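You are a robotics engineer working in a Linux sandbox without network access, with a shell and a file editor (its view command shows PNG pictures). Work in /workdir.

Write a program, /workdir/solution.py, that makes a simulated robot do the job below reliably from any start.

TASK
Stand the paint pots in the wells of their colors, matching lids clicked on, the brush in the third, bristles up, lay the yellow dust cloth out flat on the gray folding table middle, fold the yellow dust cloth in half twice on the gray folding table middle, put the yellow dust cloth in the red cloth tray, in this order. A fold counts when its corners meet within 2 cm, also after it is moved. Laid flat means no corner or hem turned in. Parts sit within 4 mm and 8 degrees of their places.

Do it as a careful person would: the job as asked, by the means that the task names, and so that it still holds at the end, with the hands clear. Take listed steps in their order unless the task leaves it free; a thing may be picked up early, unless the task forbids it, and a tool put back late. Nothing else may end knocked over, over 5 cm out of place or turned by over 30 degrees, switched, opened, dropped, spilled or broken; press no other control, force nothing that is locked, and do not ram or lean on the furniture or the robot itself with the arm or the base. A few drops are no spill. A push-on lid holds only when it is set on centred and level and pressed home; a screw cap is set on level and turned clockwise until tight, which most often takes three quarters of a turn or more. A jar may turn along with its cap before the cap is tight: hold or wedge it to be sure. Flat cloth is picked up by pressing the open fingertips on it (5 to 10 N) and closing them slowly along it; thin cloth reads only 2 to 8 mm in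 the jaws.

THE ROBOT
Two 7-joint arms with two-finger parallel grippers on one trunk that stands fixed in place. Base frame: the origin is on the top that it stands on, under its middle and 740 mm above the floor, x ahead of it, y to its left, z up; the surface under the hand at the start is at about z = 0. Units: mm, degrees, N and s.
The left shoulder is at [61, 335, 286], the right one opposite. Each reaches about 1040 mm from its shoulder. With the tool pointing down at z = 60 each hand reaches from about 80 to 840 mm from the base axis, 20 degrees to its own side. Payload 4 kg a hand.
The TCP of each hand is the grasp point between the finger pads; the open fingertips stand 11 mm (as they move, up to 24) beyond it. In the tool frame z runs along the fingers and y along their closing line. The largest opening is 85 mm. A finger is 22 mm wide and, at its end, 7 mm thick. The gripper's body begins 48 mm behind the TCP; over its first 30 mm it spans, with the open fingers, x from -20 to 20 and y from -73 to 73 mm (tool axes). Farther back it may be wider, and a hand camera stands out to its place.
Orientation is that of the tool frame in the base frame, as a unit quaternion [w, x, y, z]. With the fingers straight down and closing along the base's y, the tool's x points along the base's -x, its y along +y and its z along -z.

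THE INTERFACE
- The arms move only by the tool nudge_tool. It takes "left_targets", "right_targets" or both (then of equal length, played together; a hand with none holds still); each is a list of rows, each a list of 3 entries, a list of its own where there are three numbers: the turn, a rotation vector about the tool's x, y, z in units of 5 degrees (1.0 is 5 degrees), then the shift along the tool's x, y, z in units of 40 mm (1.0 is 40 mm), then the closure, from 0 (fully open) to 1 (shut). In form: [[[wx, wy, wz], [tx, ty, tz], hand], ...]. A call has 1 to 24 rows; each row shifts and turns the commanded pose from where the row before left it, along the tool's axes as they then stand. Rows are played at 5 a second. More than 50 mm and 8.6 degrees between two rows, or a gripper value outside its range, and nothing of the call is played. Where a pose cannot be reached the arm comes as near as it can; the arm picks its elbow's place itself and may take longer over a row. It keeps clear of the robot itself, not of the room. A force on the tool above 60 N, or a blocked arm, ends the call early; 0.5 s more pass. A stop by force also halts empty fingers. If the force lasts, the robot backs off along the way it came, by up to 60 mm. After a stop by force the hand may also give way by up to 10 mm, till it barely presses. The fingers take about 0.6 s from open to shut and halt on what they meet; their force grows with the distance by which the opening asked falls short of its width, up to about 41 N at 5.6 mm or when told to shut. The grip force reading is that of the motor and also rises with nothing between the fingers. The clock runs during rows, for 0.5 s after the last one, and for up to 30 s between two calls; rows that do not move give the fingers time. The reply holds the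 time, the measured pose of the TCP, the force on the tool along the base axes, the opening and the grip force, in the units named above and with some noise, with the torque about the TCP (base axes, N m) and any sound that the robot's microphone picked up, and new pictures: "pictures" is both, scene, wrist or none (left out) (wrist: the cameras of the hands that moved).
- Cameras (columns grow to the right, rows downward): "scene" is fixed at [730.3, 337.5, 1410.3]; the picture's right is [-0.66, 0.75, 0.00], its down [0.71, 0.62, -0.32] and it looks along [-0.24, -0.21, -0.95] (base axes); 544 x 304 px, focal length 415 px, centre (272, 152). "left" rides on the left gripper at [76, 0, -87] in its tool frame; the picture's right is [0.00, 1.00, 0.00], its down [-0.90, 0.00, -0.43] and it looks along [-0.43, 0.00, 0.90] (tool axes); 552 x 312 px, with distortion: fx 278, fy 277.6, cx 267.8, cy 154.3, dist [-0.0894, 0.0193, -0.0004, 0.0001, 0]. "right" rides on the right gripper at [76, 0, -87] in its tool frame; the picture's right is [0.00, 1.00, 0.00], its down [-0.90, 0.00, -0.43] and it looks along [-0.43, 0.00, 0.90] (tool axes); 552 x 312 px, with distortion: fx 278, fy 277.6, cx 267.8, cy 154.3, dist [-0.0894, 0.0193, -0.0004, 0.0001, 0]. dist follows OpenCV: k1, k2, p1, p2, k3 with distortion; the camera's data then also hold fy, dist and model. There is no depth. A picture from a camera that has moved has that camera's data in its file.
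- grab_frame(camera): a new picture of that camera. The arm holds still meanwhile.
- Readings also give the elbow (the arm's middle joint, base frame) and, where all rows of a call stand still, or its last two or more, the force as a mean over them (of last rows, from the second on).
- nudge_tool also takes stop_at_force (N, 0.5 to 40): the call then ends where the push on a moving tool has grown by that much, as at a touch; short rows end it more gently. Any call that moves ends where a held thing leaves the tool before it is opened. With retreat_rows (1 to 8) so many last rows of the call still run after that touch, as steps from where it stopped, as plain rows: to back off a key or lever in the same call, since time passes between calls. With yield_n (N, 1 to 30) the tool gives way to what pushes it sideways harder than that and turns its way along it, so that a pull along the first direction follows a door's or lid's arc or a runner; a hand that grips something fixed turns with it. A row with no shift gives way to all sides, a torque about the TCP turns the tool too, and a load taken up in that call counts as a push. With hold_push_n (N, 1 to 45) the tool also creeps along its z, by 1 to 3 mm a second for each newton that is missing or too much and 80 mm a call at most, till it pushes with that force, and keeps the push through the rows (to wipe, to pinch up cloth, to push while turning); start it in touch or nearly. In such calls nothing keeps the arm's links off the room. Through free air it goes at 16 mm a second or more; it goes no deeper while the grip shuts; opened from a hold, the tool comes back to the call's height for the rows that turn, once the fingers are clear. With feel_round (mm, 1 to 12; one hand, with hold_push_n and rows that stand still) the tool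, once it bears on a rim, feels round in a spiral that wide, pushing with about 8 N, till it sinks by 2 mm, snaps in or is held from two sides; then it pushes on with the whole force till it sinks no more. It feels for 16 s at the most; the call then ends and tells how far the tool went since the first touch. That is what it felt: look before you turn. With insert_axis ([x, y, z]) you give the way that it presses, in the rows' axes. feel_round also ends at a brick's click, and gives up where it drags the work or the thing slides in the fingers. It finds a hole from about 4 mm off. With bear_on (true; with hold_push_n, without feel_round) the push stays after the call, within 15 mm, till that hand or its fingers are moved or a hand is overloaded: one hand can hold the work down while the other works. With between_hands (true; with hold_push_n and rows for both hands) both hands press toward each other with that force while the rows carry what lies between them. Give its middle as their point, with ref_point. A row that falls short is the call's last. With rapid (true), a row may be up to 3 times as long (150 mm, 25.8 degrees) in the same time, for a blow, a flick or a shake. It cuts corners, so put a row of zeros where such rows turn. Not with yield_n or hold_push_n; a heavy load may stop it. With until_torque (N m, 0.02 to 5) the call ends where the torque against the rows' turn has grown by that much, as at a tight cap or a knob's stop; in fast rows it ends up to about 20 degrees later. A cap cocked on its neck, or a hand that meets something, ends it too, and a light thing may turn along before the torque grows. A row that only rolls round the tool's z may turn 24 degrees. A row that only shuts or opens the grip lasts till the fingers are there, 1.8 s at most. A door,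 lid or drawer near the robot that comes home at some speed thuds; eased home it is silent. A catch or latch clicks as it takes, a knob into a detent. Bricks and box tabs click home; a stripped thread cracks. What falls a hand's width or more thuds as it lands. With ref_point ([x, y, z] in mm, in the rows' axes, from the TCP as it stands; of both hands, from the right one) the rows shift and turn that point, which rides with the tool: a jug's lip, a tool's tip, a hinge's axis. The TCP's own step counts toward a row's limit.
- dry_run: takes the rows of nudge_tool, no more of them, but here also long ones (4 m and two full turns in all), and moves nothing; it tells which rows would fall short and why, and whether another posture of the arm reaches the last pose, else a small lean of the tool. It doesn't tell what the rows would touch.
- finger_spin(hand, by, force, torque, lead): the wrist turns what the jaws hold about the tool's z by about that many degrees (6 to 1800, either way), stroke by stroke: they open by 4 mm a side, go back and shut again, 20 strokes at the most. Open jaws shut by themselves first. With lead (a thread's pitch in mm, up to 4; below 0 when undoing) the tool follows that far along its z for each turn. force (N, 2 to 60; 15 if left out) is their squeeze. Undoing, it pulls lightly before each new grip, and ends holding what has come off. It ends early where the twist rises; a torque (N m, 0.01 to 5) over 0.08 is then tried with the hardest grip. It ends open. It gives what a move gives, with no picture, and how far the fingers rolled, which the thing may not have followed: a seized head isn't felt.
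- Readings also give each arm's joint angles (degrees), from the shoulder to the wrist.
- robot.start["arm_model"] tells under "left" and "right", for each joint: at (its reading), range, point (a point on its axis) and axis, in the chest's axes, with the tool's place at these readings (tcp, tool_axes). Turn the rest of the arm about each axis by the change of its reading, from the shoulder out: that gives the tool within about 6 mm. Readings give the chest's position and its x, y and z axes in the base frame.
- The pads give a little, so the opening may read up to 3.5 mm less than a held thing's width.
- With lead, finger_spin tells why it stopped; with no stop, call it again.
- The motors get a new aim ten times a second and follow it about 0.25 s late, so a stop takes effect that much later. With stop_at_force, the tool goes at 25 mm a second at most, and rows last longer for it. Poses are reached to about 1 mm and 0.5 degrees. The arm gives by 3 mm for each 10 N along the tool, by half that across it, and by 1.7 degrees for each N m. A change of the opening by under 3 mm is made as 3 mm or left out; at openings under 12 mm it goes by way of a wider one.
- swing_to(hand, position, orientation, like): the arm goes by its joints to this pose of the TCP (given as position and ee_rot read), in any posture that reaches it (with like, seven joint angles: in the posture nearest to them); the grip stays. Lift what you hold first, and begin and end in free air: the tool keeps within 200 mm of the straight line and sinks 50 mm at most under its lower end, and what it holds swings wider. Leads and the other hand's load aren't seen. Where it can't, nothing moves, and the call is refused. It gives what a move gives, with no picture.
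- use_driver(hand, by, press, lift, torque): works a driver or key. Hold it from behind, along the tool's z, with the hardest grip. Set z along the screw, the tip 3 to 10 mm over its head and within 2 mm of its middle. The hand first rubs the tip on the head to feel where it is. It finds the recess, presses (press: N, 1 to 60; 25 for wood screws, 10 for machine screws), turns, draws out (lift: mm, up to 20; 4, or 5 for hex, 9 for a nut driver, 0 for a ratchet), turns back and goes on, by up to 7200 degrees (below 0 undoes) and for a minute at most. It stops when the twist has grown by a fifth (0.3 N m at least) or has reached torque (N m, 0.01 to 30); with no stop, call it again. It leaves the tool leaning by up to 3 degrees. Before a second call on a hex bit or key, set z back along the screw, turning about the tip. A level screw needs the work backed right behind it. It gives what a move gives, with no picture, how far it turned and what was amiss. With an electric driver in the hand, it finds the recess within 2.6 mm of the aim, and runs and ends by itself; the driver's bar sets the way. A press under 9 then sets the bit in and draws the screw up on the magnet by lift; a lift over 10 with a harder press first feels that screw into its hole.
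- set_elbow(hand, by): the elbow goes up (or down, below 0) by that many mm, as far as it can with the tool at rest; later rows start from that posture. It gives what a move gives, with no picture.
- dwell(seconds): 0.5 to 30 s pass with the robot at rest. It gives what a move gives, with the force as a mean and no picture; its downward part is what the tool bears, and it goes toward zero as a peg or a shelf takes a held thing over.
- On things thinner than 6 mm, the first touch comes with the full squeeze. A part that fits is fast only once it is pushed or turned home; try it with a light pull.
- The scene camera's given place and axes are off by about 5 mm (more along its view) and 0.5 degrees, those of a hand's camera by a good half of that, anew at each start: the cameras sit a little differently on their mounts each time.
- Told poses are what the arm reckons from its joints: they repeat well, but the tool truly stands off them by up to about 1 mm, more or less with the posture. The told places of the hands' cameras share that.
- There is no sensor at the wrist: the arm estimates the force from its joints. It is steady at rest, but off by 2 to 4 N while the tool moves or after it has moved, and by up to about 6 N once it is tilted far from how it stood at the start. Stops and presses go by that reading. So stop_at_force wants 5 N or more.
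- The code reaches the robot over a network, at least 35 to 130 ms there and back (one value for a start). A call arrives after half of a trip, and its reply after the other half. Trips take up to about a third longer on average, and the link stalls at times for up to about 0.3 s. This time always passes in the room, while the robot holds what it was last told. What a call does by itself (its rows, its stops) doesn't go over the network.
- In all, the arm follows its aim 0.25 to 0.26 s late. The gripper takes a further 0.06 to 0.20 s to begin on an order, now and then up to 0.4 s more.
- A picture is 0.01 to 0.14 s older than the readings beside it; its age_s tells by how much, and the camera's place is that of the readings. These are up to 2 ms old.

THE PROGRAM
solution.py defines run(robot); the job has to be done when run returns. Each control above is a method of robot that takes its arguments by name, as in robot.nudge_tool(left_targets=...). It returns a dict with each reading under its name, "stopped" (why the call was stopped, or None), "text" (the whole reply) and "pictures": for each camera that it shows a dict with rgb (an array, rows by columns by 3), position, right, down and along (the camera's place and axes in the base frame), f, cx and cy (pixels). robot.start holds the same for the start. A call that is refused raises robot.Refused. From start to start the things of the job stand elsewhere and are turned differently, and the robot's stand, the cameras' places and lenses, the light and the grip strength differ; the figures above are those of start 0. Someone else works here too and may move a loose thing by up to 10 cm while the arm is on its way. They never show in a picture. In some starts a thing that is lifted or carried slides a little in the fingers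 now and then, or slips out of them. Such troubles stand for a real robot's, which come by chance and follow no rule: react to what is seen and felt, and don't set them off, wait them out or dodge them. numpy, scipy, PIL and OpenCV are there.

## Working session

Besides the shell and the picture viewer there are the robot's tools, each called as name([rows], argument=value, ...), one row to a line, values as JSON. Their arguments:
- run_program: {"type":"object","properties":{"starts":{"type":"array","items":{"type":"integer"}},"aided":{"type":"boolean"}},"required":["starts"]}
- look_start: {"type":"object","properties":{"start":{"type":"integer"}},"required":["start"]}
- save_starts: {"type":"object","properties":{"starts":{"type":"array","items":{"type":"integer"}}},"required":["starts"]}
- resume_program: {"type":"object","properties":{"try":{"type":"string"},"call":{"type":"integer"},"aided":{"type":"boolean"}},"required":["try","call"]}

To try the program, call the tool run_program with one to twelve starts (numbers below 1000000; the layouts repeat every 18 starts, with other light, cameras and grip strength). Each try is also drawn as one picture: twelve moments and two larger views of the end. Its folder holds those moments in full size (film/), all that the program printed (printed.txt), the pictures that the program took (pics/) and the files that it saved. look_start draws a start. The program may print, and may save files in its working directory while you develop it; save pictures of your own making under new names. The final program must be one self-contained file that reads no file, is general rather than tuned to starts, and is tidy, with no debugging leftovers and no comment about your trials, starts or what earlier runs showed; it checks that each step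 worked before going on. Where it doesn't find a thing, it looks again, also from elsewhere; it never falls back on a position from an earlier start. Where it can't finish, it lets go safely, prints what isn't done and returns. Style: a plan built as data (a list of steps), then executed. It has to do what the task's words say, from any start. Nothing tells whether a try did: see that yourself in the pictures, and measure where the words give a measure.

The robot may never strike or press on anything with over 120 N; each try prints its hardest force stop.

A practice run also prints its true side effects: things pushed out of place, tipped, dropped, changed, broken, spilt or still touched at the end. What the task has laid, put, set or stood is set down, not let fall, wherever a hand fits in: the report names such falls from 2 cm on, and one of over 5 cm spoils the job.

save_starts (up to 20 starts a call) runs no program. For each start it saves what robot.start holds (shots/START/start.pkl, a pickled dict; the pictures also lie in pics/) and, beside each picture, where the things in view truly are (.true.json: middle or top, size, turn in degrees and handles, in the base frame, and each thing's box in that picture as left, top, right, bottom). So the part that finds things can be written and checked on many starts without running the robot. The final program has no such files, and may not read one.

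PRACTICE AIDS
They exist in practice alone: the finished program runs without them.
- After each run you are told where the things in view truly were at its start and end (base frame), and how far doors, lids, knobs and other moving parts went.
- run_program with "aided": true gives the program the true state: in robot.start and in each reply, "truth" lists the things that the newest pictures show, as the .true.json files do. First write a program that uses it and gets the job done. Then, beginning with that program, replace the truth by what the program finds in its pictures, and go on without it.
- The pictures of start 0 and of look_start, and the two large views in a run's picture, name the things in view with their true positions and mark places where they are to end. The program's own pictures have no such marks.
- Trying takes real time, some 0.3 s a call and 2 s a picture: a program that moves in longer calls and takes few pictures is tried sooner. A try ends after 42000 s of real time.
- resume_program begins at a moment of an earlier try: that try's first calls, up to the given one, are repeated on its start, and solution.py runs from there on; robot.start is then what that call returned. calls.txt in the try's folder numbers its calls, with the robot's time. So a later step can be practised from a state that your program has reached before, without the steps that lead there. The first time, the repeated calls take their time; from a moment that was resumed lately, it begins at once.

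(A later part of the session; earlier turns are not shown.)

```bash
cd /workdir && cat build.sh && wc -l src/*.py && cat src/x13.py && cat src/dev2.py && cat src/i_main.py
```

```text
#!/bin/bash
# usage: build.sh [extra files...]
cd /workdir; cat src/[a-z]_*.py "$@" > solution.py; python3 -c "import ast;ast.parse(open('solution.py').read())"
   272 src/a_core.py
   375 src/b_plan.py
   184 src/c_sight.py
   320 src/d_things.py
    58 src/dev.py
    77 src/dev2.py
   428 src/e_parts.py
   169 src/f_sheet.py
   413 src/g_cloth.py
   329 src/h_work.py
    65 src/i_main.py
    94 src/x1.py
   126 src/x10.py
    83 src/x11.py
     9 src/x12.py
     6 src/x13.py
    38 src/x14.py
    77 src/x2.py
   127 src/x3.py
    85 src/x4.py
   135 src/x5.py
   183 src/x6.py
    17 src/x7.py
     5 src/x8.py
   127 src/x9.py
  3802 total
LIST = [97, 98, 99, 100, 101, 103, 104, 105, 106, 107, 108, 109]
CAP = 1200
def vary(V):
    ClothWork.SECOND_INSETS = ((16, 14), (36, 14))[V % 2]
    Lay.BACK = (22.0, 0.0)[V // 2 % 2]
    log('VARY', ClothWork.SECOND_INSETS, Lay.BACK)
class Cap(BaseException): pass
_run, _take = run, Body.take
def _capped(self, reply):
    r = _take(self, reply)
    if reply['clock'] > CAP: raise Cap()
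    return r
Body.take = _capped
LAY = {}
def cloth_line(tag):
    c = SHOTS[-1]['truth'].get('yellow dust cloth')
    if not c: return f'{tag} no truth'
    C = np.array(c['own_corners']); d = lambda i, j: int(round(np.linalg.norm(C[i] - C[j])))
    D = {f'{i}{j}': d(i, j) for i, j in ((0, 3), (1, 2), (0, 1), (2, 3), (0, 2), (1, 3))}
    if max(D.values()) < 90:
        ds = f'SPREAD {max(D.values())}'
        if len(LAY.get('order', ())) == 4:
            R = C[LAY['order']]; C = R; ds += f" T{LAY['top']}"
            if 'frame' in LAY: X = ((R[:, :2] - R[1, :2]) @ LAY['frame']).round().astype(int); ds += f' OB,IT,OT-IB {X[[0, 2, 3]].tolist()}'.replace(', ', ',')
    else: ds = ' '.join(f'{k}:{v}' for k, v in D.items() if (v < 70 or min(D.values()) >= 70) and (c['lies_open'] < .8 or k not in ('02', '13')))
    return f"{tag} n{len(SHOTS) - 1} open {c['lies_open']} top {c['top_z']:.0f} z {str(C[:, 2].astype(int).tolist()).replace(' ', '')} {ds}"
def watch(cls, name, shoot=None, show=None, before=None):
    f = getattr(cls, name)
    def g(self, *a, **k):
        if before: before(self, *a)
        r = f(self, *a, **k)
        cams = shoot(self, *a) if shoot else ()
        for cam in cams:
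            self.body.robot.tag = name; self.body.robot.grab_frame(camera=cam)
        log('EV', round(self.body.reply['clock']), name, show(self, r, *a) if show else '', cloth_line('|') if cams or name == 'see' else '')
        return r
    setattr(cls, name, g)
def _sheet(self, s, *a):
    size = CLOTH if s.area > 60000 or a[0] > 400 else HALF if s.area > 34000 else QUARTER; l = s.flaws(size).round().astype(int); q = s.quad(); L = side_lengths(q).round().astype(int).tolist()
    return f"{'' if s.whole else 'PART '}{L} w{s.flaws(size)[2]:.1f} c{s.flaws(size)[3]:.1f}".replace(', ', ',')
def _at(grips):
    c = last('yellow dust cloth'); C = np.array(c['own_corners'])[:, :2] if c else np.zeros((4, 2))
    return ' '.join(f'{np.argmin(d)}@{d.min():.0f}' for g in grips for d in [np.linalg.norm(C - g.xy, axis=1)])
def _before(self, fl, force, *more):
    h = fl.hold; c = last('yellow dust cloth'); LAY['at'] = _at(h.grips) if isinstance(h, Lay) else ''
    if not isinstance(h, Lay) and c:
        C = np.array(c['own_corners'])[:, :2]; k = fl.part(0)[0]; u = heading(fl.course - (k[6, 3] - k[0, 3])); back = [i for i in range(4) if (C[i] - C.mean(0)) @ u < 0]
        if force < 12: LAY['top'] = back
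        else:
            top = LAY['top']; LAY['order'] = [i for t, b in ((1, 0), (0, 0), (0, 1), (1, 1)) for i in range(4) if (i in top) == t and (i in back) == b]
            u = heading(fl.course); toward = unit(tip_of(fl.part(0)[1][-1])[:2] - tip_of(k[-1])[:2]); LAY['frame'] = np.c_[u, toward]
_both = lambda s, fl, *a: [h.side for h in fl.keys]
_open = lambda s, r, fl, *a: str([h.opening for h in fl.keys])
watch(ClothWork, 'see', show=_sheet)
watch(ClothHandler, 'pinch', lambda s, fl, f: _both(s, fl) if isinstance(fl.hold, Lay) else (), before=_before, show=lambda s, r, fl, f: f'{"" if isinstance(fl.hold, Lay) else "F1 " if f < 12 else "F2 "}{r} {"".join(h.side[0] for h in fl.keys)} o{fl.hold.grips[0].opening:.0f} {LAY["at"]} span {fl.hold.span:.0f} cost {fl.cost:.0f} at {fl.shape.mean(0).round().astype(int)} c{fl.course:.0f}')
watch(ClothWork, 'wings', show=lambda s, r, fl: str(r.round().tolist()).replace('.0', '').replace(' ', '') + cloth_line(' |'))
watch(ClothHandler, 'glide', lambda s, fl: _both(s, fl)[:1], show=_open)
watch(ClothHandler, 'put_back')
watch(ClothHandler, 'change_span', show=lambda s, r, fl, g: f'taut {fl.hold.span + g:.0f} gain {g:.0f}')
watch(ClothWork, 'smooth_corners')
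watch(ClothHandler, 'drag', before=lambda *a: LAY.pop('frame', 0))
_out = Body.play_out
def _outed(self, path):
    r = _out(self, path); who = _who(2)
    if who.startswith('stow') and tip_of(path.ends()[0])[2] < 60:
        for h in path.hands: self.robot.tag = 'in ' + who.split('<')[0]; self.robot.grab_frame(camera=h.side)
        log('EV', who.split('<')[0], [h.opening for h in path.hands], 'LEFT' if r else '', cloth_line('|'))
    elif r: log('EV left the tool', who)
    return r
Body.play_out = _outed
_execute = execute
def execute(plan, body):
    undone = _execute(plan, body)
    while not undone:
        log('EV', round(body.reply['clock']), 'ALL DONE', cloth_line('|')); _print('ALL DONE at', body.reply['clock'])
        if body.reply['clock'] > CAP - 200: break
        undone = _execute(plan[6:], body)
    return undone
def run(robot):
    vary(LIST.index(START) if START in LIST else 0)
    try: _run(spied(robot))
    except Cap: log('EV CAP'); _print('CAP')
    except Exception: log('CRASH', traceback.format_exc()); _print('CRASH')


# ---------------------------------------------------------------- the job

PATIENCE = 3300.0               # s after which a step that has failed is not tried again


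@dataclasses.dataclass
class Step:
    """A step of the job. Where it fails, the job goes back to the step that is named; with none, it ends there."""
    words: str
    action: object
    back_to: str = None


def make_plan(scene):
    parts, cloth = PartHandler(scene), ClothWork(scene)
    flat = "lay the cloth out flat"
    return [Step("find the things", scene.survey, "find the things"),
            *[Step(words, functools.partial(parts.fit_in, name)) for words, name in (
                ("stand the cream pot in its well", "cream pot"), ("stand the green pot in its well", "green pot"),
                ("click the cream lid on", "cream lid"), ("click the green lid on", "green lid"),
                ("stand the brush in the third well", "brush"))],
            Step(flat, cloth.lay_flat, flat),
            Step("fold the cloth in half", cloth.fold_once, flat),
            Step("press the crease", cloth.press_crease, flat),
            Step("fold the cloth in half again", cloth.fold_again, flat),
            Step("put the cloth in the tray", cloth.stow, flat)]


def clear_away(body):
    """Lowers whatever the hands still hold, lets go and takes them up out of the way."""
    holding = [hand for hand in body.hands if hand.aim[6] < 5 and hand.opening > 0.8]
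    with contextlib.suppress(Trouble, body.robot.Refused):
        if holding:
            height = min(tip_of(hand.aim)[2] for hand in holding)
            body.play(Path(*holding).up(min(-1, 20 - height), speed=25), stop_at_force=8)
    for hand in body.hands:
        with contextlib.suppress(Trouble, body.robot.Refused):
            if hand.aim[6] < 40 or tip_of(hand.aim)[2] < SAFE_HEIGHT:
                body.play(Path(hand).grip(max(44, hand.aim[6]), 3).up(max(1, SAFE_HEIGHT - tip_of(hand.aim)[2])))


def execute(plan, body, repeats=40):
    """Goes through the plan; gives the steps that are not done."""
    index = 0
    while index < len(plan):
        step = plan[index]
        try:
            step.action()
            index += 1
        except (Trouble, body.robot.Refused) as trouble:
            print(f"{step.words}: {trouble}")
            clear_away(body)
            if not step.back_to or not repeats or body.reply["clock"] > PATIENCE:
                break
            index, repeats = [other.words for other in plan].index(step.back_to), repeats - 1
    return plan[index:]


def run(robot):
    body = Body(robot)
    undone = execute(make_plan(Scene(body)), body)
    clear_away(body)
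    print("not done: " + "; ".join(step.words for step in undone) if undone else "all done")
```

```bash
cd /workdir && cat src/e_parts.py
```

```text
# ---------------------------------------------------------------- looking about

SURVEY = (((430, 330), 450, 0), ((640, 300), 450, 0), ((540, 20), 430, -20))
FURTHER = (((560, 440), 340, 30), ((700, 160), 340, -10), ((340, 400), 340, 20), ((400, 130), 340, -20),
           ((700, 420), 340, 10), ((480, -120), 380, -40), ((260, 60), 400, -20))
HALF_TABLE = np.array([540.0, 450.0])


class Scene:
    """What the left hand's camera has shown of the table and the things on it."""

    def __init__(self, body):
        self.body, self.hand = body, body.left
        self.mount, self.gray = np.zeros(6), None
        self.holder, self.tray = Holder(), Tray()
        self.parts = {part.name: part for part in (
            Pot("cream pot", "cream"), Pot("green pot", "green"), Lid("cream lid", "cream"), Lid("green lid", "green"),
            Brush("brush", "handle"))}
        self.seated, self.heap, self.middle = [], [], None
        body.things = self.blocks

    def blocks(self, without=()):
        things = [thing for thing in (self.holder, self.tray, *self.parts.values()) if thing not in without]
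        return [piece for thing in things if thing.xy is not None for piece in thing.blocks] + self.heap

    def shoot(self, hand=None):
        hand = hand or self.hand
        picture = self.body.robot.grab_frame(camera=hand.side)["pictures"][hand.side]
        view = View(picture, hand.opening, self.mount * (hand is self.hand), np.ones(3) if self.gray is None else self.gray)
        if self.gray is None:
            colours = view.plan(0, view.place, 150, 5)[1].reshape(-1, 3)
            shade, red, blue = np.median(colours, 0)
            self.gray = np.exp(shade + np.array([red, 0, blue]))
            view.balance(self.gray)
        return view

    def look(self, xy, height, yaw=None, tilt=CAMERA_TILT, ahead=0.0):
        """A picture from above with this place so far ahead of its middle, taken in an easy pose near the one asked for."""
        hand = self.hand
        yaw = hand.outward(xy) / 2 if yaw is None else yaw
        options = np.array(list(itertools.product((0, -25, 25, -50, 50, -80, 80), (0, -8, 8, -16, 16, -24), (0, -40))))
        poses = np.array([view_pose(xy[:2] - heading(yaw + turn) * ahead, height + lower, yaw + turn, tilt + more)
                          for turn, more, lower in options])
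        costs = self.body.rate({hand: poses[:, None]}) + ((options / [50, 12, 40]) ** 2).sum(1)
        self.body.travel({hand: poses[np.argmin(costs)]})
        self.body.play(Path(hand).wait(1))
        return self.shoot()

    def follow_holder(self, view):
        seen = self.holder.find(view)
        for part in self.seated if seen else ():
            part.xy = self.holder.well(part.colour)
        return seen

    def assign(self, parts, views, near, reach, foot=0.0):
        """Seeks these parts round a place, no two of them on one spot; gives those that were found."""
        grid = np.mgrid[-reach:reach:4.0, -reach:reach:4.0].reshape(2, -1).T + near[:2]
        taken = [piece for thing in (self.holder, *self.parts.values()) if thing not in parts and thing.xy is not None
                 and not (foot and thing is self.holder) for piece in thing.blocks]
        grid = grid[plan_gap(grid, np.array(taken)).min(1) > 6] if taken else grid
        options = [[(score, xy) for score, xy in sightings(part, views, grid, foot) if score > part.LEAST_MATCH]
                   + [(0.0, None)] for part in parts]

        def worth(choice):
            places = [xy for _, xy in choice if xy is not None]
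            return sum(score for score, _ in choice) - any(apart(a, b) < 32 for a, b in itertools.combinations(places, 2))

        found = []
        for part, (_, xy) in zip(parts, max(itertools.product(*options), key=worth)):
            if xy is not None:
                part.xy, part.foot = xy, foot
                found.append(part)
        return found

    def mark_heap(self, views):
        """Notes where the crumpled cloth lies, to keep clear of it."""
        cells = np.zeros((0, 2))
        for view in views:
            grid, colours, seen = view.plan(10, (320, 80), 360, 6)
            cells = np.vstack([cells, grid[opened((likeness(colours, "yellow") > 0.4) & seen, 1)]])
        spots, counts = np.unique(np.round(cells / 45) * 45, axis=0, return_counts=True)
        self.heap = [block(xy, xy, 20, 35) for xy in spots[counts > 30]]

    def survey(self):
        """Finds the table's edges and all that stands on it, and learns how the camera sits."""
        body, parts = self.body, list(self.parts.values())
        body.travel({self.hand: view_pose(*SURVEY[0]), body.right: body.rest_pose(body.right)})
        views, calibrated = [], False
        for count, spot in enumerate(SURVEY + FURTHER, 1):
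            views.append(self.look(*spot))
            for box in (self.holder, self.tray):
                if box.xy is None or apart(box.xy, views[-1].place) < 200:
                    box.find(views[-1], views[-1].place, 400)
            if count < len(SURVEY) or self.holder.xy is None:
                continue
            if not calibrated:
                calibrated = self.calibrate()
                for view in views:
                    view.mount(self.mount)
            edges = table_edge(views, 0, (100, 480)), table_edge(views, 1, (280, 680))
            if len(self.assign(parts, views, np.array([520, 200]), 420)) == len(parts) and None not in edges \
                    and self.tray.xy is not None:
                break
        if self.holder.xy is None or None in edges:
            raise Trouble("the pot holder or the table's edges were not found")
        self.middle = np.array(edges) - HALF_TABLE
        body.table = table_top(edges[1])
        self.mark_heap(views)

    def calibrate(self):
        """Learns how the camera sits from pictures of the holder from four sides."""
        views = []
        for yaw, height, tilt in ((-100, 250, 20), (-10, 240, 25), (80, 250, 20), (10, 250, 5)):
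            views.append(self.look(self.holder.xy, height, yaw, tilt))
            self.holder.find(views[-1])
        mount, miss = self.holder.calibrate(views)
        if miss < 1.5:
            self.mount = mount
            views[-1].mount(mount)
            self.holder.find(views[-1])
        return miss < 1.5

    def fallen(self, part, view):
        """How a part lies, if this picture and two closer ones show that it has fallen over; else None."""
        grid, colours, seen = view.plan(part.WIDTH, view.place, 400, 6)
        spots = grid[(likeness(colours, part.colour) > 0.4) & seen][:1500]
        for other in self.parts.values():
            if other is not part and other.xy is not None:
                spots = spots[np.linalg.norm(spots - other.xy, axis=1) > other.WIDTH / 2 + 8]
        if not part.STRIPES or not len(spots):
            return None
        heights = part.WIDTH / 2 + self.holder.TOP * 0.8 * (plan_gap(spots, np.array(self.holder.blocks)).min(1) < 0)
        lie, score = best_lie(part, [view], np.array([(*xy, z, course, 0) for xy, z in zip(spots, heights) for course in range(0, 360, 20)]))
        if score < 0.66:
            return None
        yaw = min(self.hand.yaws(lie, lie[3]), key=lambda yaw: abs(yaw - self.hand.outward(lie)))
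        views = [self.look(lie, 230, yaw, tilt, ahead=20) for tilt in (CAMERA_TILT + 8, -4)]
        lie, score = max((best_lie(part, views, np.array([lie + (0, 0, 0, turn, 0)])) for turn in (0, 180)), key=lambda found: found[1])
        return lie if score > 0.64 else None

    def seek(self, part):
        """Looks for a loose part where it was last known, and then all over the table. If it has fallen over, gives how it lies."""
        for spot in (((part.xy, 330),) if part.xy is not None else ()) + SURVEY + FURTHER:
            view = self.look(*spot)
            if apart(view.place, self.holder.xy) < 160:
                self.follow_holder(view)
            lie = self.fallen(part, view)
            if lie is not None:
                return lie
            loose = [other for other in self.parts.values() if other not in self.seated
                     and (other is part or other.xy is not None and apart(other.xy, view.place) < 200)]
            for foot in (0.0, self.holder.TOP):
                near, reach = (self.holder.xy, 100) if foot else (view.place, 400)
                if part in self.assign([part] if foot else loose, [view], near, reach, foot):
                    return None
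        raise Trouble(f"the {part.name} was not found")


# ---------------------------------------------------------------- handling pots, lids and the brush

class PartHandler:
    """The left hand's work with things that stand."""

    def __init__(self, scene):
        self.scene, self.body, self.hand = scene, scene.body, scene.hand
        self.grasp = None                                   # the held part's foot and axis, in the tool's axes

    @staticmethod
    def held_at(part, xy, foot, yaw, lean, room=0.0):
        """The hand's pose when the part stands so in its fingers, which are open by some room."""
        p = tip_pose(xy, foot + part.GRIP + 11 * math.sin(math.radians(abs(lean))), yaw, heading(yaw) * lean, part.WIDTH)
        return moved(p, heading(yaw) * math.tan(math.radians(lean)) * min(12.0, (part.HEIGHT - part.GRIP) / 2),
                     opening=min(FULL_OPEN, part.WIDTH + room))

    def seat(self, part):
        """Where a part belongs: the place, the height of the rim that it has to pass, and that of its underside."""
        holder = self.scene.holder
        if isinstance(part, Lid):
            return self.pot_of(part).xy, holder.FLOOR + Pot.HEIGHT, holder.FLOOR + Pot.HEIGHT - Lid.DEPTH
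        return holder.well(part.colour), holder.TOP, holder.FLOOR

    def pot_of(self, lid):
        return self.scene.parts[f"{lid.colour} pot"]

    def others(self, part):
        return self.scene.blocks([part, self.pot_of(part)] if isinstance(part, Lid) else [part])

    def holds(self, part):
        """The cheapest way to hold a part from where it stands to its seat: two headings and a lean."""
        hand, leans, row = self.hand, (0, -7, 7, -14, 14, -22, 22, -30, 30), self.scene.holder.yaw
        goal, _, floor = self.seat(part)
        picks = hand.outward(part.xy) + np.arange(-135, 136, 15)
        places = np.array([yaw + turn for yaw in hand.yaws(goal, row) for turn in (0, -20, 20)])
        costs = []
        for xy, foot, yaws, room, back in ((part.xy, part.foot, picks, 26, 0), (goal, floor, places, 14, 45)):
            lows = [self.held_at(part, xy, foot, yaw, lean, room) for lean in leans for yaw in yaws]
            ways = [[moved(low, -heading(low[3]) * back, 110 - back), moved(low, dz=25), low] for low in lows]
            costs.append(Rehearsal(hand, ways, [self.body.table] + self.others(part), steps=1).cost.reshape(len(leans), -1))
        total = costs[0][:, :, None] + costs[1][:, None] + (np.array(leans)[:, None, None] / 7) ** 2 \
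            + ((picks[:, None] - places) / 120) ** 2 + ((picks[:, None] - hand.aim[3]) / 150) ** 2 \
            + (wrap(places - row) / 25) ** 2
        lean, pick, place = np.unravel_index(np.argmin(total), total.shape)
        if total.min() >= FORBIDDEN:
            raise Trouble(f"no way to hold the {part.name}")
        return picks[pick], places[place], leans[lean]

    def still_there(self, part, within):
        """Measures a part that stands under the hand; tells whether it was near where it was thought to be."""
        view, was = self.scene.shoot(), part.xy
        place, share = part.fit(view, part.place)
        if share < 0.55 and self.scene.assign([part], [view], was, 140, part.foot):
            place, share = part.fit(view, part.place)
        if share < 0.45:
            raise Trouble(f"the {part.name} is not where it was")
        part.xy = place[:2]
        return apart(part.xy, was) < within

    def pick(self, part):
        """Closes the fingers on a part; gives the heading with which to set it down."""
        body, hand = self.body, self.hand
        for _ in range(4):
            yaw, end_yaw, lean = self.holds(part)

            def low(room=26):
                return self.held_at(part, part.xy, part.foot, yaw, lean, room)

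            body.travel({hand: moved(low(FULL_OPEN), dz=max(105, part.HEIGHT + 35) - part.GRIP)})
            if not self.still_there(part, 12):
                continue
            body.play(Path(hand).to(moved(low(), dz=part.HEIGHT - part.GRIP + 14)).wait(1))
            if not self.still_there(part, 8):
                continue
            body.play(Path(hand).to(moved(low(), dz=part.HEIGHT - part.GRIP + 6)))
            if body.play(Path(hand).to(low(), speed=25), stop_at_force=12) or not self.still_there(part, 3):
                body.play(Path(hand).up(part.HEIGHT + 20, speed=120))
                continue
            body.play(Path(hand).grip(part.WIDTH - part.SQUEEZE, 2).wait(2))
            if abs(hand.opening - part.WIDTH) > 3:
                raise Trouble(f"the fingers missed the {part.name}")
            self.note_grasp(part.place)
            return end_yaw
        raise Trouble(f"the {part.name} could not be reached")

    def note_grasp(self, place):
        upward = Rotation.from_rotvec(place[3:], degrees=True).apply((0, 0, 1))
        self.grasp = np.array([place[:3] - self.hand.pose[:3], upward]) @ axes_of(self.hand.pose)

    def held_place(self):
        foot, upward = self.grasp @ axes_of(self.hand.pose).T
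        tilt = unit(np.cross((0, 0, 1), upward)) * math.degrees(math.acos(min(1.0, upward[2])))
        return np.r_[self.hand.pose[:3] + foot, tilt]

    def upright_at(self, xy, foot, yaw):
        """The pose with this heading in which the held part stands upright at a place."""
        axes = Rotation.from_rotvec(-self.held_place()[3:], degrees=True).as_matrix() @ axes_of(self.hand.pose)
        turn = yaw - pose_of(np.zeros(3), axes, yaw, 0)[3]
        axes = Rotation.from_rotvec((0, 0, turn), degrees=True).as_matrix() @ axes
        return pose_of(np.r_[xy, foot] - axes @ self.grasp[0], axes, yaw, self.hand.aim[6])

    def carry(self, part, hover, foot):
        """Takes the held part, low and round the other things, to a pose in which its underside is this high."""
        start, ways, extra = self.hand.aim, [], []
        side, lifted = np.r_[unit(across(hover - start)), np.zeros(5)], self.held_place()[2] + 20
        for low, bow in itertools.product((24, 52, 88, 124), (0, -50, 50, -100, 100, -160, 160)):
            keys = start + np.outer([0, 0, 0.35, 0.7, 1, 1], hover - start) + np.outer([0, 0, bow, bow, 0, 0], side)
            keys[1:5, 2] = hover[2] - foot + np.maximum(low, [lifted, lifted, foot, foot])
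            ways.append(keys), extra.append(low / 30 + abs(bow) / 80)
        ways, others = np.array(ways), np.array(self.scene.blocks([part]))
        steps = ways[:, 1:-1, None] + np.diff(ways[:, 1:], axis=1)[:, :, None] * np.linspace(0, 1, 9)[:, None]
        steps = steps.reshape(len(ways), -1, 7)
        above = steps[..., 2:3] - hover[2] + foot - others[:, 5]
        room = np.maximum(plan_gap(steps, others) - part.WIDTH / 2, above * 0.7)
        cost = Rehearsal(self.hand, ways, [self.body.table, *others], from_here=True).cost + extra \
            + 3 * squeeze(room.min((1, 2)), 6, 20)
        way = ways[np.argmin(cost) if cost.min() < FORBIDDEN else -7]
        self.move(part, Path(self.hand).to(way[1], speed=90).through([way[2:]], 130).wait(1))

    def move(self, part, path):
        if self.body.play(path) or self.hand.opening < part.WIDTH - 3:
            part.xy, part.foot = self.hand.pose[:2], 0.0
            raise Trouble(f"the {part.name} slipped from the fingers")

    def sight(self, part):
        """Measures, in one picture, how the part lies in the fingers and where its seat is; tells whether the seat showed."""
        scene, axes = self.scene, axes_of(self.hand.pose)
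        view, was = scene.shoot(), self.held_place()
        slides = [np.r_[axes[:, i] * size, 0, 0, 0] for i, size in enumerate((4, 0.3, 4))]
        place, share = part.fit(view, was, np.array(slides[::2] + [slides[1], np.r_[0, 0, 0, axes[:, 1] * 2]]), search=(3, 5.4))
        if share > 0.45:
            change = place - was
            change[3:] *= np.linalg.norm(change[3:]) > 2.5
            self.note_grasp(was + change * (0.5 if np.linalg.norm(change) < 2 else 1))
        seen = scene.follow_holder(view)
        if isinstance(part, Lid):
            pot = self.pot_of(part)
            place, share = pot.fit(view, pot.place, hidden=scene.holder.TOP - scene.holder.FLOOR)
            seen = share > 0.5
            pot.xy = place[:2] if seen else pot.xy
        return seen

    def insert(self, part, yaw):
        """Lowers the held part onto its seat, looking anew each time that it stops on the rim."""
        body, hand = self.body, self.hand
        for offset in ((0, 0), (0, 0), (0, 0), (1.2, 0), (-1.2, 0), (0, 1.2), (0, -1.2)):
            goal, rim, floor = self.seat(part)
            self.carry(part, self.upright_at(goal - heading(yaw) * (part.WIDTH / 2 + 20), rim + 30, yaw), rim + 30)
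            if not self.sight(part):
                self.move(part, Path(hand).up(130).wait(1))
                self.sight(part)
                continue
            if apart(goal, self.seat(part)[0]) > 10:
                continue
            goal = self.seat(part)[0] + offset
            self.move(part, Path(hand).to(self.upright_at(goal, rim + 22, yaw), speed=110)
                      .to(self.upright_at(goal, rim + 5, yaw), speed=70).wait(1))
            body.heard = ""
            for _ in range(2):
                body.play(Path(hand).to(self.upright_at(goal, floor - 4, yaw), speed=20), stop_at_force=6)
                body.play(Path(hand).wait(1))
                if self.held_place()[2] < floor + (rim - floor) * 0.55 or "snap" in body.heard:
                    return
                if self.held_place()[2] < rim + 1.5:
                    break
            self.move(part, Path(hand).up(14, speed=70))
        raise Trouble(f"the {part.name} does not go into its place")

    def release(self, part):
        self.body.play(Path(self.hand).grip(part.WIDTH + 14, 2).wait(1))
        self.body.play(Path(self.hand).up(max(60, part.HEIGHT - part.GRIP + 20), speed=120).wait(1))
        self.grasp = None

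    def click_home(self, lid):
        """Presses on the middle of a lid, harder and harder, till it snaps."""
        body, hand = self.body, self.hand
        top = tip_pose(lid.xy, lid.foot + lid.HEIGHT + 7, hand.aim[3], hand.aim[4:6])
        body.play(Path(hand).grip(0, 2).to(top, speed=120))
        body.play(Path(hand).up(-14, speed=20), stop_at_force=8)
        for force in (20, 33, 45):
            if "snap" not in body.heard:
                body.play(Path(hand).wait(8), hold_push_n=force)
        if "snap" not in body.heard:
            body.play(Path(hand).up(-2.5, rows=4).wait(2))
        body.play(Path(hand).up(20, speed=50).up(45).grip(lid.WIDTH + 14, 2))
        return "snap" in body.heard

    def sits(self, part):
        """Whether a picture shows the part on its seat."""
        view = self.scene.shoot()
        place, share = part.fit(view, part.place, hidden=self.scene.holder.TOP - part.foot)
        self.scene.follow_holder(view)
        return share > 0.4 and apart(place, self.scene.holder.well(part.colour)) < 3.5

    def free_spot(self, part):
        spots = self.scene.holder.xy + np.mgrid[-200:61:20, 100:301:20].reshape(2, -1).T
        return spots[np.argmax(np.minimum(plan_gap(spots, np.array(self.scene.blocks([part]))).min(1), 110))]

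    def put_down(self, part):
        """Stands a part that is still held on a free spot of the table."""
        spot = self.free_spot(part)
        self.carry(part, self.upright_at(spot, 30, self.hand.aim[3]), 30)
        self.body.play(Path(self.hand).up(-45, speed=25), stop_at_force=6)
        part.xy, part.foot = spot, 0.0

    def stand_up(self, part, lie):
        """Takes a fallen part by its sides, slanting from its top end, and swings it upright onto a free spot."""
        body, hand, spot, ways, costs = self.body, self.hand, self.free_spot(part), [], []

        def round_middle(middle, yaw, lean, depth):
            p = tip_pose(middle, middle[2], yaw, lean, part.WIDTH)
            return moved(p + np.r_[axes_of(p)[:, 2] * depth, np.zeros(4)], opening=part.WIDTH + 22)

        for yaw, share, depth, turn in itertools.product(hand.yaws(lie, lie[3]), (0.08, 0.22, 0.35, 0.5, 0.62), (1, 0.4), range(-135, 136, 45)):
            swing, past = 90 - lie[4], depth * (part.WIDTH / 2 - 10)
            low = round_middle(lie, yaw, -heading(lie[3]) * swing * share, past)
            end = round_middle((*spot, part.HEIGHT / 2 + 10), yaw + turn, heading(lie[3] + turn) * swing * (1 - share), past)
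            ways.append([moved(low, dz=SAFE_HEIGHT), moved(low, dz=part.WIDTH), low, moved(low, dz=100), moved(end, dz=70), end])
            costs.append(abs(turn) / 90 + 4 * abs(share - 0.5) - 2 * depth)
        costs = Rehearsal(hand, ways, [body.table] + self.others(part)).cost + costs
        if costs.min() >= FORBIDDEN / 2:
            raise Trouble(f"the {part.name} lies where the fingers do not fit")
        way = np.array(ways[np.argmin(costs)])
        body.travel({hand: way[0]})
        body.play(Path(hand).to(way[1], speed=120))
        if body.play(Path(hand).to(way[2], speed=25), stop_at_force=10):
            body.play(Path(hand).up(4))
        body.play(Path(hand).grip(part.WIDTH - part.SQUEEZE, 3).wait(2))
        way[:, 6] = hand.aim[6]
        self.move(part, Path(hand).to(way[3], speed=90).through([way[4:]], 130).wait(1))
        body.play(Path(hand).up(-25, speed=20), stop_at_force=6)
        part.xy, part.foot = spot, 0.0
        self.release(part)

    def fit_in(self, name):
        """Takes a part to its seat; raises Trouble where several tries have failed."""
        scene, hand, part = self.scene, self.hand, self.scene.parts[name]
        for attempt in range(7):
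            try:
                if attempt or part.xy is None:
                    self.recover(part)
                self.insert(part, self.pick(part))
                part.xy, _, part.foot = self.seat(part)
                self.release(part)
                if isinstance(part, Lid) and "snap" not in self.body.heard and not self.click_home(part):
                    raise Trouble("the lid did not click")
                if not self.sits(part):
                    raise Trouble(f"the {name} does not sit in its place")
                scene.seated.append(part)
                return
            except Trouble as trouble:
                print(f"{name}: {trouble}")
                if self.grasp is not None and hand.opening > part.WIDTH - 2.5:
                    with contextlib.suppress(Trouble):
                        self.put_down(part)
                self.release(part)
        raise Trouble("all tries failed")

    def recover(self, part):
        """Finds a part again, on its seat or elsewhere, and stands it up if it has fallen over."""
        if part.xy is not None and part.foot > 1:
            view = self.scene.look(part.xy, 240)
            self.scene.follow_holder(view)
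            if part.fit(view, part.place, hidden=self.scene.holder.TOP - part.foot)[1] > 0.55:
                return
        lie = self.scene.seek(part)
        if lie is not None:
            self.stand_up(part, lie)
```

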